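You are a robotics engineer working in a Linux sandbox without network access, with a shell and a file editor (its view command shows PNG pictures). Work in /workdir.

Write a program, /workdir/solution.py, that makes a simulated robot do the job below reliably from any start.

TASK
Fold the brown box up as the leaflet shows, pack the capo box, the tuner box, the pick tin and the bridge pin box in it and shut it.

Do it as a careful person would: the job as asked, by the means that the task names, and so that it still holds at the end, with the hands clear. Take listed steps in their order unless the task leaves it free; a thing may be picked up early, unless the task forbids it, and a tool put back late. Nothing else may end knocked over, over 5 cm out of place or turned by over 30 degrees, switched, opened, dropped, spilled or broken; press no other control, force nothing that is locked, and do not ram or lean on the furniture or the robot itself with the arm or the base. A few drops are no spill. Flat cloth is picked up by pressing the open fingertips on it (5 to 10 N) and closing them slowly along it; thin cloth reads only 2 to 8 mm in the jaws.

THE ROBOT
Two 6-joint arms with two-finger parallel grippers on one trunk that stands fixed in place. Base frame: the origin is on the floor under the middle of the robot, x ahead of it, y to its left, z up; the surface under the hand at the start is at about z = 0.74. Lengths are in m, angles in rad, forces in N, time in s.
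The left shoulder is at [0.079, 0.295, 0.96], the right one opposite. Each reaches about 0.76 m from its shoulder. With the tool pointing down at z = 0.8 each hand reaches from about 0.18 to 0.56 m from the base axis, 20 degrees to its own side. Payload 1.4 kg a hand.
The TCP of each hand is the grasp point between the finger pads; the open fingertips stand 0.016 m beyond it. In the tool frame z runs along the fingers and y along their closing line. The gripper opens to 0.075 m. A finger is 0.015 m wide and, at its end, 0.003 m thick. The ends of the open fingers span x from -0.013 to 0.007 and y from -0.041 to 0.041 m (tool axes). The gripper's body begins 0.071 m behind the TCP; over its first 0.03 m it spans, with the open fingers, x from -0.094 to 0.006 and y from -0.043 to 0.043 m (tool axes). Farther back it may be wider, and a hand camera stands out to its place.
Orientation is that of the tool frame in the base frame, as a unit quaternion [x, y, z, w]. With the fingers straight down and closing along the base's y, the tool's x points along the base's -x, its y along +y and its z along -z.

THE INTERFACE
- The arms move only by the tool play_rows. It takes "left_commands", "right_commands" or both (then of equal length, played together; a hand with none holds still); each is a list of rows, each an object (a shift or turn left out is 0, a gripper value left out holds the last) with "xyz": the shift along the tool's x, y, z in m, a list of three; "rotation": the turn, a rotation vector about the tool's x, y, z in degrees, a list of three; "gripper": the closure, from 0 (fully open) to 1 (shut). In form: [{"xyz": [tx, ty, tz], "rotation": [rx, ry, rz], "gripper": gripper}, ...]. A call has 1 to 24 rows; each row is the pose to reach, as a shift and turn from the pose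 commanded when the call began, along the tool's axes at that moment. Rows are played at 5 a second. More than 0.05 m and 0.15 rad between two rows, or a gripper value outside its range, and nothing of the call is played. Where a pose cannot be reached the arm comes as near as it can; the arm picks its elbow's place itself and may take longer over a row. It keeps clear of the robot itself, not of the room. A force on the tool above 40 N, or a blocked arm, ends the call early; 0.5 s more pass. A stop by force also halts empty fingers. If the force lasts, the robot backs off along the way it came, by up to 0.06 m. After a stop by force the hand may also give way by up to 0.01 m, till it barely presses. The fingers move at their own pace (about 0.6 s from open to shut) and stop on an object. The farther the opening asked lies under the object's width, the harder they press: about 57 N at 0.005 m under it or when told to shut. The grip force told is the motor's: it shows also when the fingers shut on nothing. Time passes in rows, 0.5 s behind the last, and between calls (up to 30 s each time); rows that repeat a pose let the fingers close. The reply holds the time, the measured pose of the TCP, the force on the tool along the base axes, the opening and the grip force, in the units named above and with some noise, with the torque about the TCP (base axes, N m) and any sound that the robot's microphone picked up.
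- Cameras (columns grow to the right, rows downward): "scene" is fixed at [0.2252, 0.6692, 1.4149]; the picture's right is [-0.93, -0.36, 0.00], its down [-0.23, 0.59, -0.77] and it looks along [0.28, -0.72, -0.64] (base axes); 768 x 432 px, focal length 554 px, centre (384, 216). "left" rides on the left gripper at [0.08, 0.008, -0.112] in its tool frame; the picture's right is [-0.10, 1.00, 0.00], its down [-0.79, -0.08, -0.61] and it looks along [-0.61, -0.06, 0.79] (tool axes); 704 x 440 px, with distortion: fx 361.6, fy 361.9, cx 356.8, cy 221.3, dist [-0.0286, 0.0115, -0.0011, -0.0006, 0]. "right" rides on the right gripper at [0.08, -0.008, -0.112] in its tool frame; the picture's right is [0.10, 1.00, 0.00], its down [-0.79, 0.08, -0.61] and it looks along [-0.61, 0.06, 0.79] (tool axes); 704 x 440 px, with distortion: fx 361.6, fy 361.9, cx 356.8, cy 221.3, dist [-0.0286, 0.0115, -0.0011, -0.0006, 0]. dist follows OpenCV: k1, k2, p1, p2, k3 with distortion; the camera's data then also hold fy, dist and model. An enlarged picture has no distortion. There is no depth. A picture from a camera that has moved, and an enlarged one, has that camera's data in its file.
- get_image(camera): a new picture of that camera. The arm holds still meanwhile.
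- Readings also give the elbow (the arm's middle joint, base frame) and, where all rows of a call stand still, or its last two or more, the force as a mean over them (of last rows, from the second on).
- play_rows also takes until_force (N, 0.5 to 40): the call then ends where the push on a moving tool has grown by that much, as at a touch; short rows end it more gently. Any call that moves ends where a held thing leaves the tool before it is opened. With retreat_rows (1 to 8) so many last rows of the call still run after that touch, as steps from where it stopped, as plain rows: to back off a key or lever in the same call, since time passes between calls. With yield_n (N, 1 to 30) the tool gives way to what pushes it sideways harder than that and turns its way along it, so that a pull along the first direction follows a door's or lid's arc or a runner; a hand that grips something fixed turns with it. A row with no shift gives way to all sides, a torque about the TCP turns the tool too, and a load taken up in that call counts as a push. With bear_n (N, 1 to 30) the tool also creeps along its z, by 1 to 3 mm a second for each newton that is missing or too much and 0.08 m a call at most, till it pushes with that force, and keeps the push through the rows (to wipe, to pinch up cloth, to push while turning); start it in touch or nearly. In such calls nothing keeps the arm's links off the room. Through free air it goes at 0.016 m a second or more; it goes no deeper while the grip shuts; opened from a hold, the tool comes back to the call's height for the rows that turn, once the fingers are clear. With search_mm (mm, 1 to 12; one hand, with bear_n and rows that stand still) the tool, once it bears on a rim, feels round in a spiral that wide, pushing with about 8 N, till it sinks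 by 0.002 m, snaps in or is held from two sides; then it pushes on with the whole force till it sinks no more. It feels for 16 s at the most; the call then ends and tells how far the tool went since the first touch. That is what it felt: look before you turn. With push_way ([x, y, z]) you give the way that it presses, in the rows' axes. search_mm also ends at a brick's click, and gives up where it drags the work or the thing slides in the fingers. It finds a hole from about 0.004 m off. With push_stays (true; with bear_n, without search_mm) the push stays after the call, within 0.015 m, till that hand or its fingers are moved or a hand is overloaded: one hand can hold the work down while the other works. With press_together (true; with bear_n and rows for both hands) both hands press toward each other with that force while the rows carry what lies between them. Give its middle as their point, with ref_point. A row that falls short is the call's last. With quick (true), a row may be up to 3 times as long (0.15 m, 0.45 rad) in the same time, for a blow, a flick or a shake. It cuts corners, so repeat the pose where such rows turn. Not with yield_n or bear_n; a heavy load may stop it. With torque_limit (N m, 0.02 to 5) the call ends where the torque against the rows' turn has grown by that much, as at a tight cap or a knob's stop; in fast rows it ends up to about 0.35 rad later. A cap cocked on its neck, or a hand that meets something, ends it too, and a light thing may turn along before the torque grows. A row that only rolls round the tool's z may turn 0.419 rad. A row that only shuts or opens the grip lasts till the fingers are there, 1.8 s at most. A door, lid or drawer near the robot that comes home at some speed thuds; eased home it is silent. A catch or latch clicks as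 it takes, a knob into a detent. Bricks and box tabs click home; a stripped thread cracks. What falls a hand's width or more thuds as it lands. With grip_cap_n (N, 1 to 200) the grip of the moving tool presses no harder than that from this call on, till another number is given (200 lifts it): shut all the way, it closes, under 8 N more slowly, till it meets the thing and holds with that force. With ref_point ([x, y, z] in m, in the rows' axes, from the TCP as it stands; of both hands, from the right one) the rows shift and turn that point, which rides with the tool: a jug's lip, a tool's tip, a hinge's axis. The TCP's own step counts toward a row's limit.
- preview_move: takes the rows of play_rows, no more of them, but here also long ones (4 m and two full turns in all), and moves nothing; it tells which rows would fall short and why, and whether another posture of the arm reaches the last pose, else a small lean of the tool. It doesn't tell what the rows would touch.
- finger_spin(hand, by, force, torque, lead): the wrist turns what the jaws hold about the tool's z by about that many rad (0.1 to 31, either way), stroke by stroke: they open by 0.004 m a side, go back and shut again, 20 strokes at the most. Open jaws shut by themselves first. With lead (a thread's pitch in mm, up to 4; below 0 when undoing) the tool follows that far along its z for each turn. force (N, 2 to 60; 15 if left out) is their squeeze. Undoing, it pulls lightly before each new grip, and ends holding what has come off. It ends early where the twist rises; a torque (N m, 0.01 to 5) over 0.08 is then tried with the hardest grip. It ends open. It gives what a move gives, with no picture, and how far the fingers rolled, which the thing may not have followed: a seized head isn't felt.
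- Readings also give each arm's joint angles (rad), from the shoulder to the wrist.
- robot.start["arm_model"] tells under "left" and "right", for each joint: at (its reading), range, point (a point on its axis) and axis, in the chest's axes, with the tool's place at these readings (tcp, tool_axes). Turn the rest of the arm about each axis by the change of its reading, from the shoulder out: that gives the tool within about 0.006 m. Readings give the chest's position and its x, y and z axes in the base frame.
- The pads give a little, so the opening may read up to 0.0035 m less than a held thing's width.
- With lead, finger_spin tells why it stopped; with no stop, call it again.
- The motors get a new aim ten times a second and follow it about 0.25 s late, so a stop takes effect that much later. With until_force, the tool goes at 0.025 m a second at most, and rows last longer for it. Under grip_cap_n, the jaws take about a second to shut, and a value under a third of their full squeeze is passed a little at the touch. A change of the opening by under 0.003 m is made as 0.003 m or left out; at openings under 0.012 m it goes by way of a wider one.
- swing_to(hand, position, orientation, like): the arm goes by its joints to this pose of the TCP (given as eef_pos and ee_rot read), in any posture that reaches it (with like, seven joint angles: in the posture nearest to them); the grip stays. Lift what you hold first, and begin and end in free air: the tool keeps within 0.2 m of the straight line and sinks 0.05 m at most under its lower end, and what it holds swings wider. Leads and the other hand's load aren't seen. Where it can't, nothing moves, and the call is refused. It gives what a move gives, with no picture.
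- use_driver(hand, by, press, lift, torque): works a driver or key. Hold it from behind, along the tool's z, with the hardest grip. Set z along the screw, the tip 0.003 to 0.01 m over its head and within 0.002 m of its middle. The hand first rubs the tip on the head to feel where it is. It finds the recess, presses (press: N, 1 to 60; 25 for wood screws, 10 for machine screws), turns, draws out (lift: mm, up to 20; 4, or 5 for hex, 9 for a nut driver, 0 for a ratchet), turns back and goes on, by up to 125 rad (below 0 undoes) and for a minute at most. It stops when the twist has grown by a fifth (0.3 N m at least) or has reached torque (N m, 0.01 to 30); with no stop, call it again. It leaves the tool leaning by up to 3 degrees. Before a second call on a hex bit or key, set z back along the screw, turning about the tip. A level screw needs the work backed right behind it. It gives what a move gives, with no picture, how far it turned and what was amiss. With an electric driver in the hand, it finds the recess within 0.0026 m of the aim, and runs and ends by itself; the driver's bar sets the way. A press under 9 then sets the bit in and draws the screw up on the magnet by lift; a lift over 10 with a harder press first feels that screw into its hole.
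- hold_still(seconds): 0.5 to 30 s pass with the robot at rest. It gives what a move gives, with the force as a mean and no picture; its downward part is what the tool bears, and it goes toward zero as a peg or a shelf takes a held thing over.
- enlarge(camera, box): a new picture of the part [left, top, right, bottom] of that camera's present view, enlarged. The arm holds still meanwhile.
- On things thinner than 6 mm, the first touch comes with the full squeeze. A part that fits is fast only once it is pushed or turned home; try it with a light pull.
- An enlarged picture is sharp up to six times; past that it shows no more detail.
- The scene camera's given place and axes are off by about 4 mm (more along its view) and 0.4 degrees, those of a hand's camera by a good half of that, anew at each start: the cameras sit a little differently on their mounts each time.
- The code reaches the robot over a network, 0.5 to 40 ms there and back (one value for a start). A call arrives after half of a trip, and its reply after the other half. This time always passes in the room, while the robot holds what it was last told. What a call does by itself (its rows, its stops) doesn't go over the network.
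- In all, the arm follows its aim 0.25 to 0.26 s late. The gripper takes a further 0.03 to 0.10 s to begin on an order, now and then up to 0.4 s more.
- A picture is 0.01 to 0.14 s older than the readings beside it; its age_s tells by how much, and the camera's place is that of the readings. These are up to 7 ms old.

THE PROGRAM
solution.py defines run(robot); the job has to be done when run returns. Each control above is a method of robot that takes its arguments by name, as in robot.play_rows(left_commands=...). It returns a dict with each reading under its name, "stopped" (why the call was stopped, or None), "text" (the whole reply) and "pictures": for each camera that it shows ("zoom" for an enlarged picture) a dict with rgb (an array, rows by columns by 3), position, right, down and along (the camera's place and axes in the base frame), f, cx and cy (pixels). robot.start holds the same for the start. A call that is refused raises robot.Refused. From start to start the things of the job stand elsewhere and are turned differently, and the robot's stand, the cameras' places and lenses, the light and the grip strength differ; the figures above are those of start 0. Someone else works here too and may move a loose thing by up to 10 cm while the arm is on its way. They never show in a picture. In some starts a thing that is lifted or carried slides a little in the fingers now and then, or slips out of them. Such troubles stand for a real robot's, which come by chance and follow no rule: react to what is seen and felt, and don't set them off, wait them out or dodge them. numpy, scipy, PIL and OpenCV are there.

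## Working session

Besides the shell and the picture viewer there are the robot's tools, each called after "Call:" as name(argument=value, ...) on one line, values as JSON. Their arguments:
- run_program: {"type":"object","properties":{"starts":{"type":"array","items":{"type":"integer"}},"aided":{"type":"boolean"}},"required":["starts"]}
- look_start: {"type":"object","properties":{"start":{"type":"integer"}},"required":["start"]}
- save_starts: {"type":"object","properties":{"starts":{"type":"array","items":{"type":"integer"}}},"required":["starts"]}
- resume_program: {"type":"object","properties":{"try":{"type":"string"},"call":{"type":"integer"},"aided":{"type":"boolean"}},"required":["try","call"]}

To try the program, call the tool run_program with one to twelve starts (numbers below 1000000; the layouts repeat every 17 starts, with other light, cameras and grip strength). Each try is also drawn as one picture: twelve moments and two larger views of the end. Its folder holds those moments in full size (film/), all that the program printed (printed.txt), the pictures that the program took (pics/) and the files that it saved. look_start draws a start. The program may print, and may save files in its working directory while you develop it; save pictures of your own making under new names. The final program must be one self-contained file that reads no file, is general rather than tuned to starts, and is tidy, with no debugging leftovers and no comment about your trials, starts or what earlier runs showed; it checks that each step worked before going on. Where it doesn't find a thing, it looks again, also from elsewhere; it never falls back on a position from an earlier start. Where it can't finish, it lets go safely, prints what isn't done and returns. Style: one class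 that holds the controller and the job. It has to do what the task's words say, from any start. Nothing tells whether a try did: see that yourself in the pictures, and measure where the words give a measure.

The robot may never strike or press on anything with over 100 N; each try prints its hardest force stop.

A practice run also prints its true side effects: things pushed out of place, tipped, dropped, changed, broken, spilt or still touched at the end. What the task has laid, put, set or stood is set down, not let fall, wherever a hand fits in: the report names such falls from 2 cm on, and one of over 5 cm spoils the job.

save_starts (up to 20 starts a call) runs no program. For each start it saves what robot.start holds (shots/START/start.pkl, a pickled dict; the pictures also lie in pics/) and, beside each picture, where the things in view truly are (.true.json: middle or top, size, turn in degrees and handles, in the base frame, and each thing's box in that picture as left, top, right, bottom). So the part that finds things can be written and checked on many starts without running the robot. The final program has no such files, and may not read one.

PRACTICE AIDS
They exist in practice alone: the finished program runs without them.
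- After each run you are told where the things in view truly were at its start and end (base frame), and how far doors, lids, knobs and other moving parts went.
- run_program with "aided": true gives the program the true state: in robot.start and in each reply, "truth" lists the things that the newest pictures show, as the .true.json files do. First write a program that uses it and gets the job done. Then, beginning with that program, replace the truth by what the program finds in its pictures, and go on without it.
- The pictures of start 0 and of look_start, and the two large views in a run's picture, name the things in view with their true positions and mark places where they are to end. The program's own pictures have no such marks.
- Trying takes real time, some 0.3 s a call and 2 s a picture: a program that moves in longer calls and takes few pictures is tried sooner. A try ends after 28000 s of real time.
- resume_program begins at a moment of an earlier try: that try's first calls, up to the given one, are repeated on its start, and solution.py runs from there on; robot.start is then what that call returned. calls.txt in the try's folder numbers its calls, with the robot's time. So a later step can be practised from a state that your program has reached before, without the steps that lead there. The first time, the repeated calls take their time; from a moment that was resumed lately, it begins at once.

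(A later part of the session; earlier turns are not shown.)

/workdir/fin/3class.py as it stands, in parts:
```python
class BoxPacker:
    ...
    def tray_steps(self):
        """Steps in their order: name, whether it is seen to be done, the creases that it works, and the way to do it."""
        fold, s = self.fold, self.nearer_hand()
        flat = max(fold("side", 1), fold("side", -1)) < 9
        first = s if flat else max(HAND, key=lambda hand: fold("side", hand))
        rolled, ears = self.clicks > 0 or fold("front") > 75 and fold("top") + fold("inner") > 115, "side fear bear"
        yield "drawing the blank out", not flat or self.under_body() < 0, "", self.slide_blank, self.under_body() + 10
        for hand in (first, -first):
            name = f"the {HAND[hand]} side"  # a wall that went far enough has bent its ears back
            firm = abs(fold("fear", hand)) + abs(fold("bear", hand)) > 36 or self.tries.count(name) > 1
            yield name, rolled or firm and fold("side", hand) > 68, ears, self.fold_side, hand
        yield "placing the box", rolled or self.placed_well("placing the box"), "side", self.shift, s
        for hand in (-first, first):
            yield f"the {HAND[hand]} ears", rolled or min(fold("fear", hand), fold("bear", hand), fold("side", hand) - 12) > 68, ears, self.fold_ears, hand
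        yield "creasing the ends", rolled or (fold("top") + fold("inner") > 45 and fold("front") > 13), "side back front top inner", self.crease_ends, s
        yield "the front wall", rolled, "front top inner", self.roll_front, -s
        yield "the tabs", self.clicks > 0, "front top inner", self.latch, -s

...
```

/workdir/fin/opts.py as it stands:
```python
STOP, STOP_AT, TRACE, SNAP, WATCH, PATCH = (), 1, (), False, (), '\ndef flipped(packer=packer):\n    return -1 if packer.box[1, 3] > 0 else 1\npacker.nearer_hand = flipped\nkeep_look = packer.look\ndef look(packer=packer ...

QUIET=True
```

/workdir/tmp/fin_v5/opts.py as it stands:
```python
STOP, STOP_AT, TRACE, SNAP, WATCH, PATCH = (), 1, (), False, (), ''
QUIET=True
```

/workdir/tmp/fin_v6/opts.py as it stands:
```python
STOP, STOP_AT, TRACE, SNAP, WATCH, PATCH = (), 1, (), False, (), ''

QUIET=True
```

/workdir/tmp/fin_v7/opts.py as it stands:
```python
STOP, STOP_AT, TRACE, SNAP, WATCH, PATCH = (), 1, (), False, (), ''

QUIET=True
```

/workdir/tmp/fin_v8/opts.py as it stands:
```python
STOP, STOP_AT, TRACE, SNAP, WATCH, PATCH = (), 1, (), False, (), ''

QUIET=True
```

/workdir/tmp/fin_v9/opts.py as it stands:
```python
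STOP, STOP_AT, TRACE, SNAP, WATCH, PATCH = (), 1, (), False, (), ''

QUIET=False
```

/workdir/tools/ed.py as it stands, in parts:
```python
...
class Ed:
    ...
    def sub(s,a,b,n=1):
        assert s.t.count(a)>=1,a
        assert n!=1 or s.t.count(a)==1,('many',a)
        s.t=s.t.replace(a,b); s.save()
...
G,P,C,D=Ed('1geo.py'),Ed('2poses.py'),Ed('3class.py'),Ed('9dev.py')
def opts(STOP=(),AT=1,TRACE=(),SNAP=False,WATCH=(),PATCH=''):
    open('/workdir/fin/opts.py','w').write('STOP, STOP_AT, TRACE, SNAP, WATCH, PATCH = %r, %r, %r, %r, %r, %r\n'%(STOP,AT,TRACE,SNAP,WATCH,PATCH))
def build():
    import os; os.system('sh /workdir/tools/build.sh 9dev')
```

```bash
cd /workdir; cat > /tmp/o.py <<'E'
import sys; sys.path.insert(0,'/workdir/tools')
from ed import *
C.sub("""yield "the tabs", self.clicks > 0, ""","""yield "the tabs", self.clicks > 0 or self.runs.count("the tabs") > 2, """)
opts(STOP=("the lid",),PATCH='''
def first(s, packer=packer):
    vars(packer).pop("press_tabs")
    raise RuntimeError("injected")
if not packer.clicks: packer.press_tabs = first
else: packer.clicks = 0
''')
open('/workdir/fin/opts.py','a').write("\nQUIET=False\n")
build()
E
python3 /tmp/o.py
```

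```text
(no output)
```

Call:
resume_program(try="166_start131", call=140, aided=true)

```text
start 131: the program crashed; ended at 286 s after 0 calls; force stops 0; side effects: none; picture: runs/168_start131/film.png
truly, at the start (base frame, m): brown box middle [0.356, -0.105, 0.741], turned -104.0 degrees; capo box middle [0.281, 0.127, 0.749], turned 48.0 degrees; brown box inside top [0.357, -0.106, 0.743], turned -104.0 degrees; tuner box middle [0.546, -0.325, 0.749], turned -154.0 degrees; pick tin middle [0.37, 0.141, 0.748], turned 20.0 degrees; bridge pin box middle [0.361, -0.372, 0.748], turned -145.0 degrees; brown box left front ear middle [0.292, 0.024, 0.741], turned to -0.0 degrees (shut 90.0, open 0.0); brown box right back ear middle [0.417, -0.234, 0.741], turned to 0.0 degrees (shut 90.0, open 0.0); brown box right side middle [0.328, -0.211, 0.741], turned to 0.0 degrees (shut 90.0, open 0.0); brown box wall top middle [0.242, -0.076, 0.741], turned to -0.0 degrees (shut 90.0, open 0.0); brown box front wall middle [0.267, -0.082, 0.741], turned to -0.0 degrees (shut 90.0, open 0.0); brown box left side middle [0.383, 0.0, 0.741], turned to 0.0 degrees (shut 90.0, open 0.0); brown box inner wall middle [0.217, -0.07, 0.741], turned to 0.0 degrees (shut 90.0, open 0.0); brown box right lid wing middle [0.506, -0.246, 0.741], turned to 0.0 degrees (shut 90.0, open 0.0); brown box back wall middle [0.445, -0.128, 0.741], turned to -0.0 degrees (shut 90.0, open 0.0); brown box right front ear middle [0.237, -0.187, 0.741], turned to -0.0 degrees (shut 90.0, open 0.0)
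truly, at the end (base frame, m): brown box middle [0.41, -0.042, 0.741], turned -96.0 degrees; capo box middle [0.281, 0.127, 0.749], turned 48.0 degrees; brown box inside top [0.412, -0.042, 0.743], turned -96.0 degrees; tuner box middle [0.546, -0.325, 0.749], turned -154.0 degrees; pick tin middle [0.37, 0.141, 0.748], turned 20.0 degrees; brown box right side middle [0.401, -0.129, 0.764], turned to 88.2 degrees (shut 90.0, open 0.0); brown box right back ear middle [0.471, -0.111, 0.765], turned to 85.8 degrees (shut 90.0, open 0.0); brown box right front ear middle [0.335, -0.094, 0.765], turned to 81.7 degrees (shut 90.0, open 0.0); brown box left front ear middle [0.348, 0.023, 0.765], turned to 84.4 degrees (shut 90.0, open 0.0); brown box inner wall middle [0.297, -0.03, 0.789], turned to 59.2 degrees (shut 90.0, open 0.0); brown box back wall middle [0.501, -0.051, 0.748], turned to 15.9 degrees (shut 90.0, open 0.0); brown box front wall middle [0.322, -0.033, 0.753], turned to 29.4 degrees (shut 90.0, open 0.0); brown box left side middle [0.419, 0.044, 0.764], turned to 88.6 degrees (shut 90.0, open 0.0); brown box right lid wing middle [0.576, -0.159, 0.773], turned to 1.3 degrees (shut 90.0, open 0.0); brown box left back ear middle [0.483, 0.012, 0.765], turned to 87.2 degrees (shut 90.0, open 0.0); brown box lid middle [0.584, -0.06, 0.771], turned to -0.0 degrees (shut 90.0, open 0.0)
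truly, parts that move: brown box left front ear turns from 90 (shut) to 0 (open) degrees: -0 at the start, -0 to 87.6 on the way, 84.4 at the end; brown box right back ear turns from 90 (shut) to 0 (open) degrees: 0 at the start, 0 to 86.5 on the way, 85.8 at the end; brown box right side turns from 90 (shut) to 0 (open) degrees: 0 at the start, 0 to 92 on the way, 88.2 at the end; brown box wall top turns from 90 (shut) to 0 (open) degrees: -0 at the start, -0.8 to 7.4 on the way, 1.2 at the end; brown box front wall turns from 90 (shut) to 0 (open) degrees: -0 at the start, -4.7 to 66.1 on the way, 29.4 at the end; brown box left side turns from 90 (shut) to 0 (open) degrees: 0 at the start, 0 to 92 on the way, 88.6 at the end; brown box inner wall turns from 90 (shut) to 0 (open) degrees: 0 at the start, -0.9 to 116.5 on the way, 59.2 at the end; brown box right lid wing turns from 90 (shut) to 0 (open) degrees: 0 at the start, 0 to 1.3 on the way, 1.3 at the end
state 166_start131/state_140_286.50.pkl
Traceback (most recent call last):
  File "solution.py", line 1802, in run
    packer.run()
    ~~~~~~~~~~^^
  File "solution.py", line 1768, in run
    self.work()
    ~~~~~~~~~^^
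  File "solution.py", line 1574, in work
    self.insist("looking at the box", self.look)
    ~~~~~~~~~~~^^^^^^^^^^^^^^^^^^^^^^^^^^^^^^^^^
  File "solution.py", line 1569, in insist
    if not any(self.attempt(name, step) for _ in range(3)):
           ~~~^^^^^^^^^^^^^^^^^^^^^^^^^^^^^^^^^^^^^^^^^^^^
  File "solution.py", line 1569, in <genexpr>
    if not any(self.attempt(name, step) for _ in range(3)):
               ~~~~~~~~~~~~^^^^^^^^^^^^
  File "solution.py", line 1754, in attempt
    if name.startswith("looking"): return super().attempt(name, step)
                                          ~~~~~~~~~~~~~~~^^^^^^^^^^^^
  File "solution.py", line 1560, in attempt
    step(*arguments)
    ~~~~^^^^^^^^^^^^
  File "solution.py", line 1713, in look
    pickle.dump(keep, open("state_%d_%.2f.pkl" % (self.calls, self.last["time"]), "wb"))
    ~~~~~~~~~~~^^^^^^^^^^^^^^^^^^^^^^^^^^^^^^^^^^^^^^^^^^^^^^^^^^^^^^^^^^^^^^^^^^^^^^^^^
_pickle.PicklingError: Can't pickle <function first at 0x7f5dcad5b880>: import of module '<run_path>' failed
```

Call:
resume_program(try="166_start131", call=172, aided=true)

```text
start 131: the program ran to its end; ended at 757 s after 282 calls; force stops 0; side effects: none; picture: runs/169_start131/film.png
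truly, at the start (base frame, m): brown box middle [0.356, -0.105, 0.741], turned -104.0 degrees; capo box middle [0.281, 0.127, 0.749], turned 48.0 degrees; brown box inside top [0.357, -0.106, 0.743], turned -104.0 degrees; tuner box middle [0.546, -0.325, 0.749], turned -154.0 degrees; pick tin middle [0.37, 0.141, 0.748], turned 20.0 degrees; bridge pin box middle [0.361, -0.372, 0.748], turned -145.0 degrees; brown box left front ear middle [0.292, 0.024, 0.741], turned to -0.0 degrees (shut 90.0, open 0.0); brown box right back ear middle [0.417, -0.234, 0.741], turned to 0.0 degrees (shut 90.0, open 0.0); brown box right side middle [0.328, -0.211, 0.741], turned to 0.0 degrees (shut 90.0, open 0.0); brown box wall top middle [0.242, -0.076, 0.741], turned to -0.0 degrees (shut 90.0, open 0.0); brown box front wall middle [0.267, -0.082, 0.741], turned to -0.0 degrees (shut 90.0, open 0.0); brown box left side middle [0.383, 0.0, 0.741], turned to 0.0 degrees (shut 90.0, open 0.0); brown box inner wall middle [0.217, -0.07, 0.741], turned to 0.0 degrees (shut 90.0, open 0.0); brown box right lid wing middle [0.506, -0.246, 0.741], turned to 0.0 degrees (shut 90.0, open 0.0); brown box back wall middle [0.445, -0.128, 0.741], turned to -0.0 degrees (shut 90.0, open 0.0); brown box right front ear middle [0.237, -0.187, 0.741], turned to -0.0 degrees (shut 90.0, open 0.0)
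truly, at the end (base frame, m): brown box middle [0.408, -0.029, 0.741], turned -93.0 degrees; capo box middle [0.281, 0.127, 0.749], turned 48.0 degrees; brown box inside top [0.41, -0.029, 0.743], turned -93.0 degrees; tuner box middle [0.546, -0.325, 0.749], turned -154.0 degrees; pick tin middle [0.37, 0.141, 0.748], turned 20.0 degrees; bridge pin box middle [0.361, -0.372, 0.748], turned -145.0 degrees; brown box right side middle [0.403, -0.115, 0.764], turned to 89.5 degrees (shut 90.0, open 0.0); brown box left side middle [0.413, 0.058, 0.764], turned to 89.2 degrees (shut 90.0, open 0.0); brown box right front ear middle [0.339, -0.083, 0.764], turned to 89.6 degrees (shut 90.0, open 0.0); brown box left front ear middle [0.345, 0.033, 0.764], turned to 89.6 degrees (shut 90.0, open 0.0); brown box wall top middle [0.342, -0.025, 0.787], turned to 87.0 degrees (shut 90.0, open 0.0); brown box right back ear middle [0.472, -0.094, 0.764], turned to 85.5 degrees (shut 90.0, open 0.0); brown box left back ear middle [0.478, 0.029, 0.764], turned to 86.7 degrees (shut 90.0, open 0.0); brown box inner wall middle [0.346, -0.026, 0.765], turned to 92.0 degrees (shut 90.0, open 0.0); brown box front wall middle [0.339, -0.025, 0.764], turned to 89.4 degrees (shut 90.0, open 0.0); fret brush middle [0.492, 0.267, 0.76], turned -6.0 degrees
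truly, parts that move: brown box left front ear turns from 90 (shut) to 0 (open) degrees: -0 at the start, -0 to 90.9 on the way, 89.6 at the end; brown box right back ear turns from 90 (shut) to 0 (open) degrees: 0 at the start, 0 to 85.8 on the way, 85.5 at the end; brown box right side turns from 90 (shut) to 0 (open) degrees: 0 at the start, 0 to 90 on the way, 89.5 at the end; brown box wall top turns from 90 (shut) to 0 (open) degrees: -0 at the start, -0 to 90.3 on the way, 87 at the end; brown box front wall turns from 90 (shut) to 0 (open) degrees: -0 at the start, -0 to 90.7 on the way, 89.4 at the end; brown box left side turns from 90 (shut) to 0 (open) degrees: 0 at the start, 0 to 90.1 on the way, 89.2 at the end; brown box inner wall turns from 90 (shut) to 0 (open) degrees: 0 at the start, 0 to 133.1 on the way, 92 at the end; brown box right lid wing turns from 90 (shut) to 0 (open) degrees: 0 at the start, 0 to 1.3 on the way, 0.9 at the end
state 166_start131/state_172_338.40.pkl
  look[172] t=342 box 407 -29 -5 off -6 8 1 front=90 top=81 inner=97(99) 608/711
== the tabs +1
  look[198] t=380 box 409 -28 -4 off -4 8 2 front=91 top=36(84) inner=66(95) 639/757
== the front wall +1
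   >> call 212 t=398.3 stopped: stopped in row 3 (left hand): the held thing left the tool; the commanded pose is now the measured one
  look[237] t=438 box 415 -24 -4 off -5 8 1 front=89 top=49(85) inner=76(94) 637/751
== the tabs +1
  look[263] t=476 box 417 -23 -3 off -4 9 2 front=89 top=36(85) inner=70(94) 634/755
== the front wall -1
   >> call 277 t=494.1 stopped: stopped in row 3 (right hand): the held thing left the tool; the commanded pose is now the measured one
  look[302] t=534 box 419 -25 -4 off -4 9 1 front=89 top=41(85) inner=72(94) 636/751
== the front wall -1
   >> call 316 t=551.0 stopped: stopped in row 3 (right hand): the held thing left the tool; the commanded pose is now the measured one
  look[341] t=591 box 422 -28 -4 off -4 10 1 front=90 top=40(86) inner=77(93) 639/754
== the tabs +1
  look[367] t=629 box 423 -27 -3 off -3 10 2 front=86(89) top=34(85) inner=76(94) 631/747
== the front wall +1
   >> call 381 t=647.1 stopped: stopped in row 3 (left hand): the held thing left the tool; the commanded pose is now the measured one
  look[406] t=687 box 425 -23 -3 off -4 10 1 front=88 top=41(86) inner=67(93) 637/760
== the front wall +1
   >> call 420 t=706.0 stopped: stopped in row 3 (left hand): the held thing left the tool; the commanded pose is now the measured one
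  look[442] t=744 box 428 -20 -2 off -4 9 1 front=88 top=51(87) inner=78(92) 626/756
== placing the tray -1
  look[451] t=757 box 403 -21 -2 off -5 8 1 top=51(87) inner=78(92) 693/783
stop before the lid
end c454 t=757 box 408 -29 z741 yaw -3 tilt 0 Rside=90 Lside=89 Rfear=90 Lfear=90 top=87 Rbear=86 Lbear=87 inner=92 front=89 back=13
TRIES {'the front wall': 6, 'the tabs': 3} troubles ()
```

```bash
cd /workdir && cat fin/opts.py && cat tools/build.sh && wc -l fin/*.py && cat tools/ed.py
```

```text
STOP, STOP_AT, TRACE, SNAP, WATCH, PATCH = ('the lid',), 1, (), False, (), '\ndef first(s, packer=packer):\n    vars(packer).pop("press_tabs")\n    raise RuntimeError("injected")\nif not packer.clicks: packer.press_tabs = first\nelse: packer.clicks = 0\n'

QUIET=False
#!/bin/sh
# build.sh [dev]: the final program, or with the development wrapper
cd /workdir; cat fin/1geo.py fin/2poses.py fin/3class.py > solution.py
for f in "$@"; do cat fin/$f.py >> solution.py; done
python3 -m py_compile solution.py
   529 fin/1geo.py
   118 fin/2poses.py
   953 fin/3class.py
   207 fin/9dev.py
     3 fin/opts.py
  1810 total
import re
class Ed:
    def __init__(s,p): s.p='/workdir/fin/'+p; s.t=open(s.p).read()
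    def sub(s,a,b,n=1):
        assert s.t.count(a)>=1,a
        assert n!=1 or s.t.count(a)==1,('many',a)
        s.t=s.t.replace(a,b); s.save()
    def method(s,name,new):
        m=re.search(r'    def %s\(self.*?(?=\n    def |\n    # ---|\n\n\ndef )'%name,s.t,re.S); assert m,name
        s.t=s.t[:m.start()]+new.rstrip('\n')+('\n' if new else '')+s.t[m.end()+(0 if new else 1):]; s.save()
    def func(s,name,new):
        m=re.search(r'\ndef %s\(.*?(?=\n\n\n|\Z)'%name,s.t,re.S); assert m,name
        s.t=s.t[:m.start()]+('\n'+new.strip('\n') if new else '')+s.t[m.end()+(0 if new else 2):]
        s.t=s.t.rstrip('\n')+'\n'; s.save()
    def before(s,name,new):
        s.sub('    def %s(self'%name,new.rstrip('\n')+'\n\n    def %s(self'%name)
    def save(s): open(s.p,'w').write(s.t)
G,P,C,D=Ed('1geo.py'),Ed('2poses.py'),Ed('3class.py'),Ed('9dev.py')
def opts(STOP=(),AT=1,TRACE=(),SNAP=False,WATCH=(),PATCH=''):
    open('/workdir/fin/opts.py','w').write('STOP, STOP_AT, TRACE, SNAP, WATCH, PATCH = %r, %r, %r, %r, %r, %r\n'%(STOP,AT,TRACE,SNAP,WATCH,PATCH))
def build():
    import os; os.system('sh /workdir/tools/build.sh 9dev')
```

```bash
cd /workdir && cat fin/1geo.py
```

```text
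"""Folds the brown mailer box as its leaflet shows, packs the four small things into it and shuts it.

The arms are first calibrated on the flat blank. After every step both hand cameras look at the box,
and a model of its fifteen panels is fitted to the pictures; that tells where the box is and what is
left to do.

Box frame: u runs from the front wall to the lid, v to the left, z up from the table. Spots on the box
are given in mm, poses in m, folds in degrees. Moves are written for the left hand (s = 1) and are
mirrored for the right one (s = -1).
"""
from contextlib import suppress

import cv2
import numpy as np
from scipy.ndimage import map_coordinates
from scipy.optimize import least_squares
from scipy.spatial.transform import Rotation

# ---------------------------------------------------------------------------------------- the robot
HAND = {1: "left", -1: "right"}
TABLE = 0.74
BODY = 0.166  # how far ahead the robot's body hangs over the table
TOUCH = TABLE + 0.0016  # where a fingertip seems to be that presses lightly on the blank
DOWN = np.diag([-1.0, 1.0, -1.0])
MIRROR = np.diag([1.0, -1.0, 1.0, 1.0])
LIMITS = np.array([(-2.583, 3.019), (-1.536, 2.059), (0.035, 3.054), (-1.536, 1.536), (0.035, 3.107), (-2.059, 2.059)])
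# The soft joints: stiffness (N m/rad), friction and sag (a fixed part and a part per N m), play and flex (per N m).
GAIN = np.array([80.0, 80, 80, 10, 10, 10])
STICK = np.radians([(0.26, 0.33, 0.75, 0.57, 0.55, 0.62), (0, 0.09, 0, 0.3, 0.9, 0)])
SAG = np.radians([(0.05, 0.15, -0.08, -0.1, 0.05, 0.05), (0, -0.03, 0, 0, -0.4, 0)])
PLAY = np.radians([0.17, 0.06, 0.02, 0.05, 0.04, 0.03])
FLEX = np.radians([0, 0.1, 0.05, 0.5, 0.4, 0])
MASSES = ((1.47, (0, 0, 0.13)), (0.98, (0.12, 0, 0.05)), (0.47, (0.03, 0, -0.05)), (0.4, (0, 0, 0)), (0.7, (-0.04, 0, -0.09)))
STRAIN = 0.112  # the farthest that a command may lie beyond the tool, lest the arm count as blocked
OPEN = 75
TIP = np.array([0.0005, 0, 0.015])
CORNER = np.array([0.006, 0, 0.015])
SLACK = (0, 0, 0)
# A finger from tip to root (mm): the tool's z, the x of its far edge, its thickness.
FINGER = np.array([(15, -5, 2.5), (-12, -29, 6), (-33, -52, 14), (-44, -72, 20), (-52, -94, 24), (-62, -94, 24)])
# Capsules round an arm (mm): link, both ends, radius, and whether it rides on the fingers.
SHELL = ((4, (3, 1, 12), (0, 12, -52), 8, 1), (4, (-3, 1, 12), (-88, 12, -52), 8, 1), (4, (2, 12, -62), (-90, 12, -62), 14, 1),
         (4, (-44, -22, -80), (-44, 22, -80), 26, 0), (4, (-44, 0, -95), (-44, 0, -170), 32, 0),
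         (4, (-44, 0, -123), (80, 0, -121), 9, 0), (4, (86, 0, -119), (88, 0, -122), 22, 0),
         (2, (-8, 0, 0), (9, 0, -60), 46, 0), (2, (6, 0, -50), (68, 0, -77), 37, 0), (1, (0, 0, 60), (250, 0, 62), 42, 0))
# Views for the calibration: the spot looked at (mm from the middle of the work place) and the hand's lean.
CALIBRATION = ((0, 20, 8, 8, 20), (40, 0, 45, 12, 0), (0, 0, 25, 10, -45), (-40, 30, 5, 30, 0), (-20, 20, 15, 35, 85),
               (40, 20, 6, 12, 115), (0, 0, 32, -3, 85), (60, 30, 38, 20, 45))

# ------------------------------------------------------------------------------------------ the box
HALF = 1.4  # half the card's thickness; the creases lie at that depth
# Panel: its parent, a point and the axis of their crease, its outline on the flat blank (left half, or left one of a pair).
PANELS = {
    "floor": (None, None, None, [(-69.1, 0), (-69.1, 86.5), (69, 86.5), (69, 0)]),
    "front": ("floor", (-69.1, 0), (0, 1), [(-69.1, 0), (-69.1, 86.6), (-114.1, 86.6), (-114.1, 0)]),
    "top": ("front", (-114.1, 0), (0, 1), [(-114.1, 0), (-114.1, 82.6), (-120.9, 82.6), (-120.9, 0)]),
    "inner": ("top", (-120.9, 0), (0, 1), [(-120.9, 0), (-120.9, 82.6), (-162.3, 79.7), (-162.3, 64.5), (-165.2, 63),
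                                           (-165.2, 31), (-162.3, 29), (-162.3, 0)]),
    "back": ("floor", (69, 0), (0, -1), [(69, 0), (69, 85.2), (114, 85.2), (114, 0)]),
    "lid": ("back", (114, 0), (0, -1), [(114, 0), (114, 81.8), (240, 81.8), (240, 0)]),
    "tuck": ("lid", (240, 0), (0, -1), [(240, 0), (240, 76.1), (276, 63.8), (276, 0)]),
    "side": ("floor", (0, 86.5), (1, 0), [(-65.7, 86.5), (-65.7, 130), (65.7, 130), (65.7, 86.5)]),
    "fear": ("side", (-65.7, 0), (0, 1), [(-65.7, 88.7), (-123.3, 88.7), (-123.3, 118.2), (-103.5, 128.1), (-65.7, 128.1)]),
    "bear": ("side", (65.7, 0), (0, -1), [(65.7, 88.7), (117.1, 88.7), (117.1, 118.2), (97.3, 128.1), (65.7, 128.1)]),
    "wing": ("lid", (0, 81.8), (1, 0), [(119.7, 81.8), (121.4, 87.5), (126, 94.1), (134.3, 101.9), (145.7, 109.7),
                                        (159.2, 116.9), (219.2, 116.9), (233, 81.8)]),
}
PARTS = [(name, s) for name, panel in PANELS.items() for s in ((1, -1) if panel[3][0][1] else (0,))]
CREASES = PARTS[1:]
ROLLING = 0.405  # the least x of the box that leaves a hand room before its front wall
# Least and greatest x, y and yaw at which the arms work best on the flat blank, and on the tray's lid.
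STATIONS = (((0.39, -0.04, -4), (0.405, 0.04, 4)), ((0.376, -0.03, -1), (0.384, 0.03, 1)))
# Thing: its size, the direction of its hue against the mat's (degrees) and the least strength of that hue, its row in the box.
ROWS = FORE, AFT = -26, 23
THINGS = {"capo box": ((72, 36, 18), 0, 0.32, FORE), "tuner box": ((62, 40, 18), 115, 0.28, AFT),
          "pick tin": ((55, 40, 16), 287, 0.5, AFT), "bridge pin box": ((50, 36, 16), 217, 0.2, FORE)}


# ----------------------------------------------------------------------------------------- geometry
def turn(vector):
    return cv2.Rodrigues(np.array(vector, float))[0]


def rot(axis, deg):
    return turn(np.radians(deg) * np.eye(3)["xyz".index(axis)])


def rotvec(r):
    return Rotation.from_matrix(r).as_rotvec()


def pose(p=(0, 0, 0), r=np.eye(3)):
    t = np.eye(4)
    t[:3, :3], t[:3, 3] = r, p
    return t


def inv(t):
    return pose(-t[:3, :3].T @ t[:3, 3], t[:3, :3].T)


def carry(t, points):
    return np.asarray(points, float) @ t[:3, :3].T + t[:3, 3]


def nudged(t, step):
    return t @ pose(step[:3], turn(step[3:6]))


def between(a, b):
    """Shift and turn from one pose to another, along the first one's axes."""
    d = inv(a) @ b
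    return np.r_[d[:3, 3], rotvec(d[:3, :3])]


def blend(a, b, share):
    return nudged(a, share * between(a, b))


def lying(x, y, yaw):
    return pose((x, y, TABLE), rot("z", yaw))


def place_of(t):
    return np.array([t[0, 3], t[1, 3], np.degrees(np.arctan2(t[1, 0], t[0, 0]))])


def mirrored(s, t):
    return MIRROR @ t @ MIRROR if s < 0 else t


def lean(side=0, front=0, spin=0):
    """Axes of a left hand that leans to its own side and to the front; spin 90 turns its camera to its own side."""
    return rot("y", -front) @ rot("x", -side) @ rot("z", -spin) @ DOWN


def at(spot, axes, point=TIP):
    """The tool pose with these axes that puts a point of the tool on a spot (mm)."""
    return pose(np.array(spot) / 1000 - axes @ point, axes)


def moved(t, u=0, v=0, z=0):
    return pose(np.array([u, v, z]) / 1000) @ t


def drawn_back(t, mm):
    return t @ pose((0, 0, -mm / 1000))


def viewing(spot, axes, mm):
    """The tool pose with these axes whose camera sees a spot from that far, clear of the fingers."""
    return at(spot, axes, (0.08, 0.008, -0.112) + rot("y", -22)[:, 2] * mm / 1000)


def to(goal=None, push=None, gap=None):
    """A way point: pose, push (N, then N m) and opening (mm); what is left out stays as it was."""
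    return goal, push, gap


def links(s, q):
    """Frames of upper arm, forearm, wrist, palm and tool for an arm's six joint angles."""
    d = np.degrees(q)
    upper = pose((0.06, 0.3 * s, 0.96), rot("z", -s * d[0])) @ pose((0.02, 0, 0), rot("y", d[1]))
    fore = upper @ pose((0, 0, 0.264), rot("y", d[2] - 90))
    wrist = fore @ pose((0.245, 0, 0.06), rot("y", d[3] - 90))
    palm = wrist @ pose((0, 0, -0.074), rot("x", s * (d[4] - 90)))
    return upper, fore, wrist, palm, palm @ pose(r=rot("z", s * d[5])) @ pose((-0.044, 0, -0.1663), DOWN)


def corrected(s, q, errors):
    """The tool's pose for joint angles, given the errors of the joints and of the shoulder's place."""
    return pose(errors[12:]) @ links(s, q + errors[:6])[-1]


def joints_for(s, t):
    """Joint angles for a tool pose, and their least margin (rad) to a limit; below 0 it is out of reach."""
    w = carry(t, (-0.044, 0, -0.1663)) - (0.06, 0.3 * s, 0.96)
    bearing = np.arctan2(w[1], w[0])
    m = rot("z", -np.degrees(bearing)) @ t[:3, :3] @ DOWN
    pitch, yaw, roll = np.arctan2(m[0, 2], m[2, 2]), -np.arcsin(np.clip(m[1, 2], -1, 1)), np.arctan2(m[1, 0], m[1, 1])
    x, z = np.hypot(w[0], w[1]) - 0.02 + 0.074 * np.sin(pitch), w[2] + 0.074 * np.cos(pitch)
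    a, b, span = 0.264, np.hypot(0.245, 0.06), np.hypot(x, z)
    bend = np.arccos(np.clip((span ** 2 - a * a - b * b) / (2 * a * b), -1, 0.953))  # never quite straight
    shoulder = np.arctan2(x, z) - np.arctan2(b * np.sin(bend), a + b * np.cos(bend))
    elbow = bend + np.arctan2(0.06, 0.245)
    q = np.array([-s * bearing, shoulder, elbow, pitch + np.pi - shoulder - elbow, np.pi / 2 + s * yaw, s * roll])
    return q, min((q - LIMITS[:, 0]).min(), (LIMITS[:, 1] - q).min(), 5 * (a + b - 0.012 - span))


def ease(s, *poses):
    """The least margin (rad) that an arm has at these tool poses, as far as it matters."""
    angles, margins = zip(*(joints_for(s, t) for t in poses))
    return min(*margins, *(1.9 - abs(q[5]) for q in angles), 0.3)


def within(s, q):
    """The tool pose at these joint angles, cut to what the arm can take."""
    return links(s, np.clip(q, LIMITS[:, 0] + (0.01, 0.01, 0.55, 0.01, 0.05, 0.01), LIMITS[:, 1] - 0.01))[-1]


def torques(s, q, push=np.zeros(6)):
    """Joint torques of the arm's own weight, and those that make a force and moment at the fingertips."""
    frames = upper, fore, wrist, palm, tool = links(s, q)
    points = np.array([(0.06, 0.3 * s, 0.96), upper[:3, 3], fore[:3, 3], wrist[:3, 3], palm[:3, 3], palm[:3, 3]])
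    axes = np.array([(0, 0, -s), upper[:3, 1], upper[:3, 1], upper[:3, 1], s * palm[:3, 0], s * palm[:3, 2]])
    weight = np.zeros(6)
    for i, (frame, (mass, middle)) in enumerate(zip(frames, MASSES)):
        arm = carry(frame, middle) - points
        weight[:i + 2] -= 9.81 * mass * (axes[:, 0] * arm[:, 1] - axes[:, 1] * arm[:, 0])[:i + 2]
    return weight, np.cross(axes, carry(tool, TIP) - points) @ push[:3] + axes @ push[3:]


def finger_points(gap, which=(1, -1)):
    """Points along the fingers' edges, in the tool frame."""
    z = np.r_[np.arange(15, -33, -1.0), np.arange(-33, -63, -3.0)]
    far, thick = (np.interp(-z, -FINGER[:, 0], FINGER[:, k]) for k in (1, 2))
    return np.vstack([np.column_stack([x + 0 * z, side * (gap / 2 + depth), z])
                      for side in which for x in (6, far, (6 + far) / 2) for depth in (0 * z, thick)]) / 1000


def hand_points(gap):
    """Points on the fingers, the gripper's body and the camera."""
    body = [(x, y, -75) for x in range(-94, 7, 20) for y in (-43, 0, 43)]
    camera = [(x, y, -112 + z) for x in (30, 65, 105) for y in (-22, 22) for z in (-20, 8)]
    return np.vstack([finger_points(gap)[::4], np.array(body + camera) / 1000])


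def shell(s, q, gap):
    """Ends and radii of the capsules round an arm."""
    frames = links(s, q)
    parts = [(carry(frames[link], (np.array([a, b]) + (0, rides * gap / 2, 0)) * (1, side, 1) / 1000), radius / 1000)
             for link, a, b, radius, rides in SHELL for side in (1, -1)[:1 + rides]]
    return np.array([part[0] for part in parts]), np.array([part[1] for part in parts])


def folded(name, folds):
    """Carries the flat blank's points of a (left) panel to their place at these folds."""
    parent, point, axis, _ = PANELS[name]
    if parent is None:
        return np.eye(4)
    p, r = np.array([*point, HALF]) / 1000, turn(np.radians(folds.get(name, 0)) * np.array([*axis, 0]))
    return folded(parent, folds) @ pose(p - r @ p, r)


def outline(name):
    points = np.array(PANELS[name][3], float)
    return points if points[0, 1] else np.vstack([points[1:-1], points[-2:0:-1] * (1, -1)])


def inside(polygon, points):
    a, b, x, y = polygon, np.roll(polygon, -1, 0), points[:, :1], points[:, 1:2]
    edge = a[:, 0] + (y - a[:, 1]) * (b[:, 0] - a[:, 0]) / (b[:, 1] - a[:, 1] + 1e-12)
    return (((a[:, 1] > y) != (b[:, 1] > y)) & (x < edge)).sum(1) % 2 == 1


def standoff(name, folds, points):
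    """How far (mm) the nearest of these points stands off a panel's outer face."""
    local = carry(inv(folded(name, folds)), points) * 1000
    return -local[inside(outline(name), local), 2].max(initial=-99)


def against(name, folds, spot, axes, gap=0.0, finger=0, clear=0.0):
    """The tool pose with a fingertip over a spot of a panel, and that finger just touching the panel's outer face."""
    frame = folded(name, folds)
    t = frame @ at((*spot, 0), frame[:3, :3].T @ axes, TIP + (0, finger * (gap / 2 + 1) / 1000, 0))
    off = standoff(name, folds, carry(t, finger_points(gap, (finger,) if finger else (1, -1))))
    return moved(t, *frame[:3, 2] * (min(off, 0) - clear))


def inward(name, folds):
    """The way (box frame) in which a push folds a panel further."""
    return folded(name, folds)[:3, 2]


def panel_frames(box, folds):
    """Frames of all panels, from the box's pose and the angles of its creases."""
    sides = {s: {name: angle for (name, side), angle in folds.items() if side in (0, s)} for s in (1, 0, -1)}
    return [box @ (MIRROR if s < 0 else np.eye(4)) @ folded(name, sides[s]) for name, s in PARTS]


def rim(name):
    """Points round a panel's edge (m) and the outward directions there."""
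    corners, points, ways = outline(name), [], []
    for a, b in zip(corners, np.roll(corners, -1, 0)):
        length = np.linalg.norm(b - a)
        way = np.array([a[1] - b[1], b[0] - a[0]]) / length
        way *= -1 if inside(corners, ((a + b) / 2 + 0.2 * way)[None])[0] else 1
        for share in np.arange(2.5, length - 2, 4) / length:
            points.append((*(a + share * (b - a)), HALF))
            ways.append((*way, 0))
    return np.array(points) / 1000, np.array(ways)


OUTLINES = [outline(name) for name, _ in PARTS]
CORNERS = [np.column_stack([corners, np.full(len(corners), HALF)]) / 1000 for corners in OUTLINES]
RIMS = [rim(name) for name, _ in PARTS]


# ----------------------------------------------------------------------------------------- pictures
def camera_pose(picture):
    u, _, v = np.linalg.svd(np.column_stack([picture[axis] for axis in ("right", "down", "along")]))
    return pose(picture["position"], u @ v)


def pixels(view, points):
    local = carry(inv(view["pose"]), points)
    return local[..., :2] / np.maximum(local[..., 2:], 0.01) * view["focal"] + view["centre"]


def rays(view, spots):
    return np.column_stack([(spots - view["centre"]) / view["focal"], np.ones(len(spots))]) @ view["pose"][:3, :3].T


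def sample(image, spots):
    return map_coordinates(image, [spots[..., 1], spots[..., 0]], order=1)


def fill(mask, spots, value=1):
    cv2.fillPoly(mask, [np.round(np.clip(spots, -4000, 4000) * 8).astype(np.int32)], value, shift=3)


def hull(spots):
    return cv2.convexHull(spots.astype(np.float32))[:, 0]


def mat_hue(hues):
    """The green mat's hue among a picture's: whatever the colour cast, those of card and white paper lie at fixed steps from it."""
    counts = np.log(cv2.GaussianBlur(np.histogram2d(*hues.T, bins=100, range=[(-0.5, 0.5)] * 2)[0], (0, 0), 1.5) + 100)
    red, blue = np.mgrid[20:61, 20:56].reshape(2, -1)
    score = 2 * counts[red, blue] + counts[red + 25, blue - 15] + counts[red + 11, blue + 7] - ((red - 42) ** 2 + (blue - 38) ** 2) / 100
    peak = (np.array([red, blue])[:, score.argmax()] - 49.5) / 100
    return np.median([peak, *hues[np.linalg.norm(hues - peak, axis=1) < 0.07][::20]], 0)


def view_of(picture, where):
    """A picture without distortion, its colours told against the green mat's, and how like card each pixel is."""
    focal, centre = np.array([picture["f"], picture.get("fy") or picture["f"]]), np.array([picture["cx"], picture["cy"]])
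    rgb = np.asarray(picture["rgb"], np.float32)
    if picture.get("dist") is not None:
        rgb = cv2.undistort(rgb, np.vstack([np.column_stack([np.diag(focal), centre]), (0, 0, 1)]), np.array(picture["dist"]))
    rgb = cv2.GaussianBlur(rgb, (0, 0), 0.8) + 4
    hue, light = np.log(rgb[..., ::2] / rgb[..., 1:2]), rgb.mean(2)
    green = mat_hue(hue[light > 60])
    hue -= green
    depth = np.clip((hue - (0.24, -0.12)) @ (0.16, -0.26) / 0.093, 0, 1)
    off = np.linalg.norm(hue - (0.24, -0.12) - depth[..., None] * (0.16, -0.26), axis=2)
    card = np.clip((0.12 - off) / 0.05, -1, 1) * (light > 38)
    bare = (np.linalg.norm(hue, axis=2) < 0.1) & (light > 0.4 * np.median(light))
    other = cv2.morphologyEx(np.float32(~bare & (card < 0)), cv2.MORPH_OPEN, np.ones((5, 5)))
    return dict(pose=where, focal=focal, centre=centre, hue=hue, white=-green @ (1, 1j), light=light, card=np.float32(card), bare=np.float32(bare),
                other=other, free=np.ones_like(light))


def cluttered(views, points):
    """Which points may lie in something other than the box: one picture shows such a thing there, and none the bare mat."""
    bare, other = (np.any([sample(view[kind], pixels(view, points)) > 0.5 for view in views], 0) for kind in ("bare", "other"))
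    return other & ~bare


def hits(frames, origin, ways):
    """How far along each ray every panel is met."""
    found = np.full((len(frames), len(ways)), np.inf)
    for k, (frame, corners) in enumerate(zip(frames, OUTLINES)):
        start, way = carry(inv(frame), origin) * 1000, ways @ frame[:3, :3] * 1000
        far = (HALF - start[2]) / (way[:, 2] + 1e-9)
        met = (far > 0) & inside(corners + 0.4 * np.sign(corners - corners.mean(0)), start + far[:, None] * way)
        found[k, met] = far[met]
    return found


def covered(views, frames):
    """How well the panels' shadows in the pictures cover the card and nothing else."""
    corners, total = [carry(frame, points) for frame, points in zip(frames, CORNERS)], 0
    for view in views:
        card = view["card"][::2, ::2]
        mask = np.zeros(card.shape, np.uint8)
        for spots in np.split(pixels(view, np.vstack(corners)) / 2, np.cumsum([len(c) for c in corners])[:-1]):
            fill(mask, spots)
        total += cv2.sumElems(cv2.multiply(card, mask, dtype=cv2.CV_32F))[0]
    return total


def contour(view, frames, reach):
    """The model's outline in a picture: panel and place of each point, its normal, and where card ends near it (else nan)."""
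    owner = np.concatenate([np.full(len(points), k) for k, (points, _) in enumerate(RIMS)])
    local, ways = (np.vstack(part) for part in zip(*RIMS))
    axes, origins = np.array(frames)[owner, :3, :3], np.array(frames)[owner, :3, 3]

    def seen(points):
        return pixels(view, np.einsum("nij,nj->ni", axes, points) + origins)
    middle = seen(local)
    along = seen(local + np.cross(ways, (0, 0, 0.001))) - middle
    normal = along[:, ::-1] * (1, -1) / np.linalg.norm(along, axis=1)[:, None]
    normal *= np.sign(((seen(local + 0.001 * ways) - middle) * normal).sum(1))[:, None]
    local[:, 2] += np.sign(((seen(local + (0, 0, 0.001)) - middle) * normal).sum(1)) * HALF / 1000
    spots = seen(local)
    keep = np.all([sample(view["free"], spots + d * normal) > 0.99 for d in (-4, 0, 4)], 0)
    for d in (1.5, 4):
        keep &= np.isinf(hits(frames, view["pose"][:3, 3], rays(view, spots + d * normal)).min(0))
    owner, local, spots, normal = owner[keep], local[keep], spots[keep], normal[keep]
    steps = np.arange(-reach - 3, reach + 3.1, 0.5)
    line = spots[:, None] + steps[:, None] * normal[:, None]
    red, card, steps = sample(view["hue"][..., 0], line), sample(view["card"], line), steps[6:-6]
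    drop = (red[:, 4:-8] - red[:, 8:-4]) * (card[:, :-12] > -0.5) * (card[:, 12:] < 0)
    best = np.argmax(drop * np.exp(-0.5 * (steps / reach) ** 2), 1)
    near = np.maximum(drop, 0) ** 2 * (abs(steps - steps[best, None]) < 1.6)
    shift = np.where(near.max(1, initial=0) > 0.07 ** 2, near @ steps / (near.sum(1) + 1e-9), np.nan)
    return owner, local, normal, spots + shift[:, None] * normal


def misses(view, frames, marks):
    """How far (pixels) the model's outline points lie off the edges that were found for them."""
    owner, local, normal, found = marks
    frames = np.array(frames)[owner]
    return ((pixels(view, np.einsum("nij,nj->ni", frames[:, :3, :3], local) + frames[:, :3, 3]) - found) * normal).sum(1)


def fitted(model, start, spread, reaches):
    """Fits the numbers of a model (they give views and panel frames) to the edges.

    Gives the numbers, their inverse covariance in units of the spread, and each panel's share of outline found."""
    x = np.zeros(len(start))
    for reach in reaches:
        views, frames = model(start + x * spread)
        marks = [contour(view, frames, reach) for view in views]

        def errors(numbers):
            views, frames = model(start + numbers * spread)
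            return np.concatenate([misses(view, frames, mark) for view, mark in zip(views, marks)])
        error = errors(x)
        found = np.isfinite(error)
        slope = np.column_stack([errors(x + 0.01 * e) - error for e in np.eye(len(x))])[found] / 0.01
        error, step = error[found], np.zeros(len(x))
        for _ in range(6):
            weight = 1 / (max(0.6, reach / 5) ** 2 + (error + slope @ step) ** 2) / 2
            sureness = (slope.T * weight) @ slope + np.eye(len(x))
            step = -np.linalg.solve(sureness, slope.T @ (weight * error) + x)
        x += step
    owner, good = np.concatenate([mark[0] for mark in marks]), abs(np.nan_to_num(errors(x), nan=9)) < 1.5
    return start + x * spread, sureness, [np.bincount(owner, share, len(PARTS)) for share in (good, None)]


def find_blank(view):
    """Where the flat blank lies by one picture: x, y, yaw, and the share of it that is seen to match."""
    cell, best = 0.004, (0.4, 0, 0, -1)
    x, y = np.meshgrid(np.arange(-0.15, 1.0, cell), np.arange(-0.65, 0.65, cell), indexing="ij")
    table = sample(view["card"], pixels(view, np.dstack([x, y, np.full_like(x, TABLE + 0.003)])))
    for yaw in np.arange(-44, 45, 2):
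        shape = np.zeros((161, 161), np.uint8)
        for frame, corners in zip(panel_frames(lying(0, 0, yaw), {}), CORNERS):
            fill(shape, carry(frame, corners)[:, 1::-1] / cell + 80)
        score = cv2.matchTemplate(table, 2 * shape.astype(np.float32) - cv2.dilate(shape, np.ones((13, 13))), cv2.TM_CCORR)
        i, j = np.unravel_index(score.argmax(), score.shape)
        if score[i, j] / shape.sum() > best[3]:
            best = (x[i + 80, 0], y[0, j + 80], yaw, score[i, j] / shape.sum())
    return best


def searched(score, start, steps, ranges):
    """The numbers that score best: each is tried over its range, if it has one, and in ever finer steps."""
    best, top = np.array(start, float), score(start)
    for fineness in (1, 1, 0.4, 0.4, 0.15):
        for k, step in enumerate(steps):
            for values in (ranges[k] * (fineness == 1), best[k] + fineness * step * np.array([-2, -1, 1, 2] if step else [])):
                for value in values:
                    trial = np.r_[best[:k], value, best[k + 1:]]
                    gain = score(trial) - top
                    if gain > 0:
                        best, top = trial, top + gain
    return best


def block(place, size):
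    return carry(place, [np.multiply(size, (x, y, z)) / 1000 for x in (-0.5, 0.5) for y in (-0.5, 0.5) for z in (0, 1)])


def patches(view, name):
    """Outlines of the patches in a thing's colour: as it is, and as glare fades it toward white."""
    _, shade, strength, _ = THINGS[name]
    hue, way = view["hue"] @ (1, 1j), np.exp(1j * np.radians(shade))
    colour, white = hue / way, view["white"]
    pure = (colour.real > strength) & (abs(colour.imag) < 0.36 * colour.real)
    faded = (hue - white) * abs(2 * strength * way - white) / (2 * strength * way - white)
    faded = (faded.real > -0.05) & (abs(faded.imag) < 0.06 + 0.25 * faded.real) & (abs(hue) > 0.11)
    for mask in (pure, pure | faded):
        mask = np.uint8(mask & (view["light"] > 12) & (view["free"] > 0))
        mask = cv2.morphologyEx(cv2.morphologyEx(mask, cv2.MORPH_CLOSE, np.ones((3, 3))), cv2.MORPH_OPEN, np.ones((3, 3)))
        for patch in cv2.findContours(mask, cv2.RETR_EXTERNAL, cv2.CHAIN_APPROX_SIMPLE)[0]:
            x, y, width, height = cv2.boundingRect(patch)
            if pure[y:y + height, x:x + width].mean() > 0.05:
                yield hull(patch[:, 0])


def resting(size, x, y, yaw, pitch=0):
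    """The pose of a block with its lowest edge on the table."""
    return lying(x, y, yaw) @ pose((0, 0, abs(np.sin(np.radians(pitch))) * size[0] / 2000), rot("y", pitch))


def find_thing(view, name, propped=False):
    """The patch of a picture that is most like a thing: its misfit (mm), its pose, and its size as it lies (flat, on edge or propped up)."""
    length, width, height = THINGS[name][0]
    ways = np.array([(np.cos(a), np.sin(a)) for a in np.linspace(0, 2 * np.pi, 32, endpoint=False)]).T
    guesses = [(size, doubt, (yaw,)) for size, doubt in (((length, width, height), 0), ((length, height, width), 0.6)) for yaw in (0, 60, 120)]
    guesses += [((length, width, height), 2.2, (yaw, 35)) for yaw in range(0, 360 * propped, 60)]
    eye, best = view["pose"][:3, 3], (np.inf, None, None)
    for spots in patches(view, name):
        ray = rays(view, (spots.min(0) + spots.max(0))[None] / 2)[0]
        far = (TABLE + 0.01 - eye[2]) / ray[2]
        middle, mm = eye + far * ray, 1000 * far / view["focal"][0]
        if not (far > 0 and 0.1 < middle[0] < 0.8 and abs(middle[1]) < 0.6 and 400 < cv2.contourArea(spots) * mm ** 2 < 6000):
            continue
        for size, doubt, angles in guesses:
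            def errors(x):
                over = (spots @ ways).max(0) - (pixels(view, block(resting(size, *x), size)) @ ways).max(0)
                return (over - np.clip(over.mean(), -1, 2)) * mm
            fit = least_squares(errors, (*middle[:2], *angles), x_scale=[0.001] * 2 + [2] * len(angles), method="lm", max_nfev=60)
            best = min(best, (doubt + np.sqrt(np.mean(fit.fun ** 2)), resting(size, *fit.x), size), key=lambda match: match[0])
    return best


def matches(view, name, places, size):
    """How well (0 to 1) a thing's patch in a picture agrees with its lying at each of these places."""
    def area(spots):
        mask = np.zeros(view["free"].shape, np.uint8)
        fill(mask, spots)
        return mask * view["free"] > 0
    seen = [area(spots) for spots in patches(view, name) if cv2.contourArea(spots) > 1000]
    shadows = [area(hull(pixels(view, block(place, size)))) for place in places]
    return np.array([max([(patch & shadow).sum() / (1 + (patch | shadow).sum()) for patch in seen], default=0) for shadow in shadows])
```

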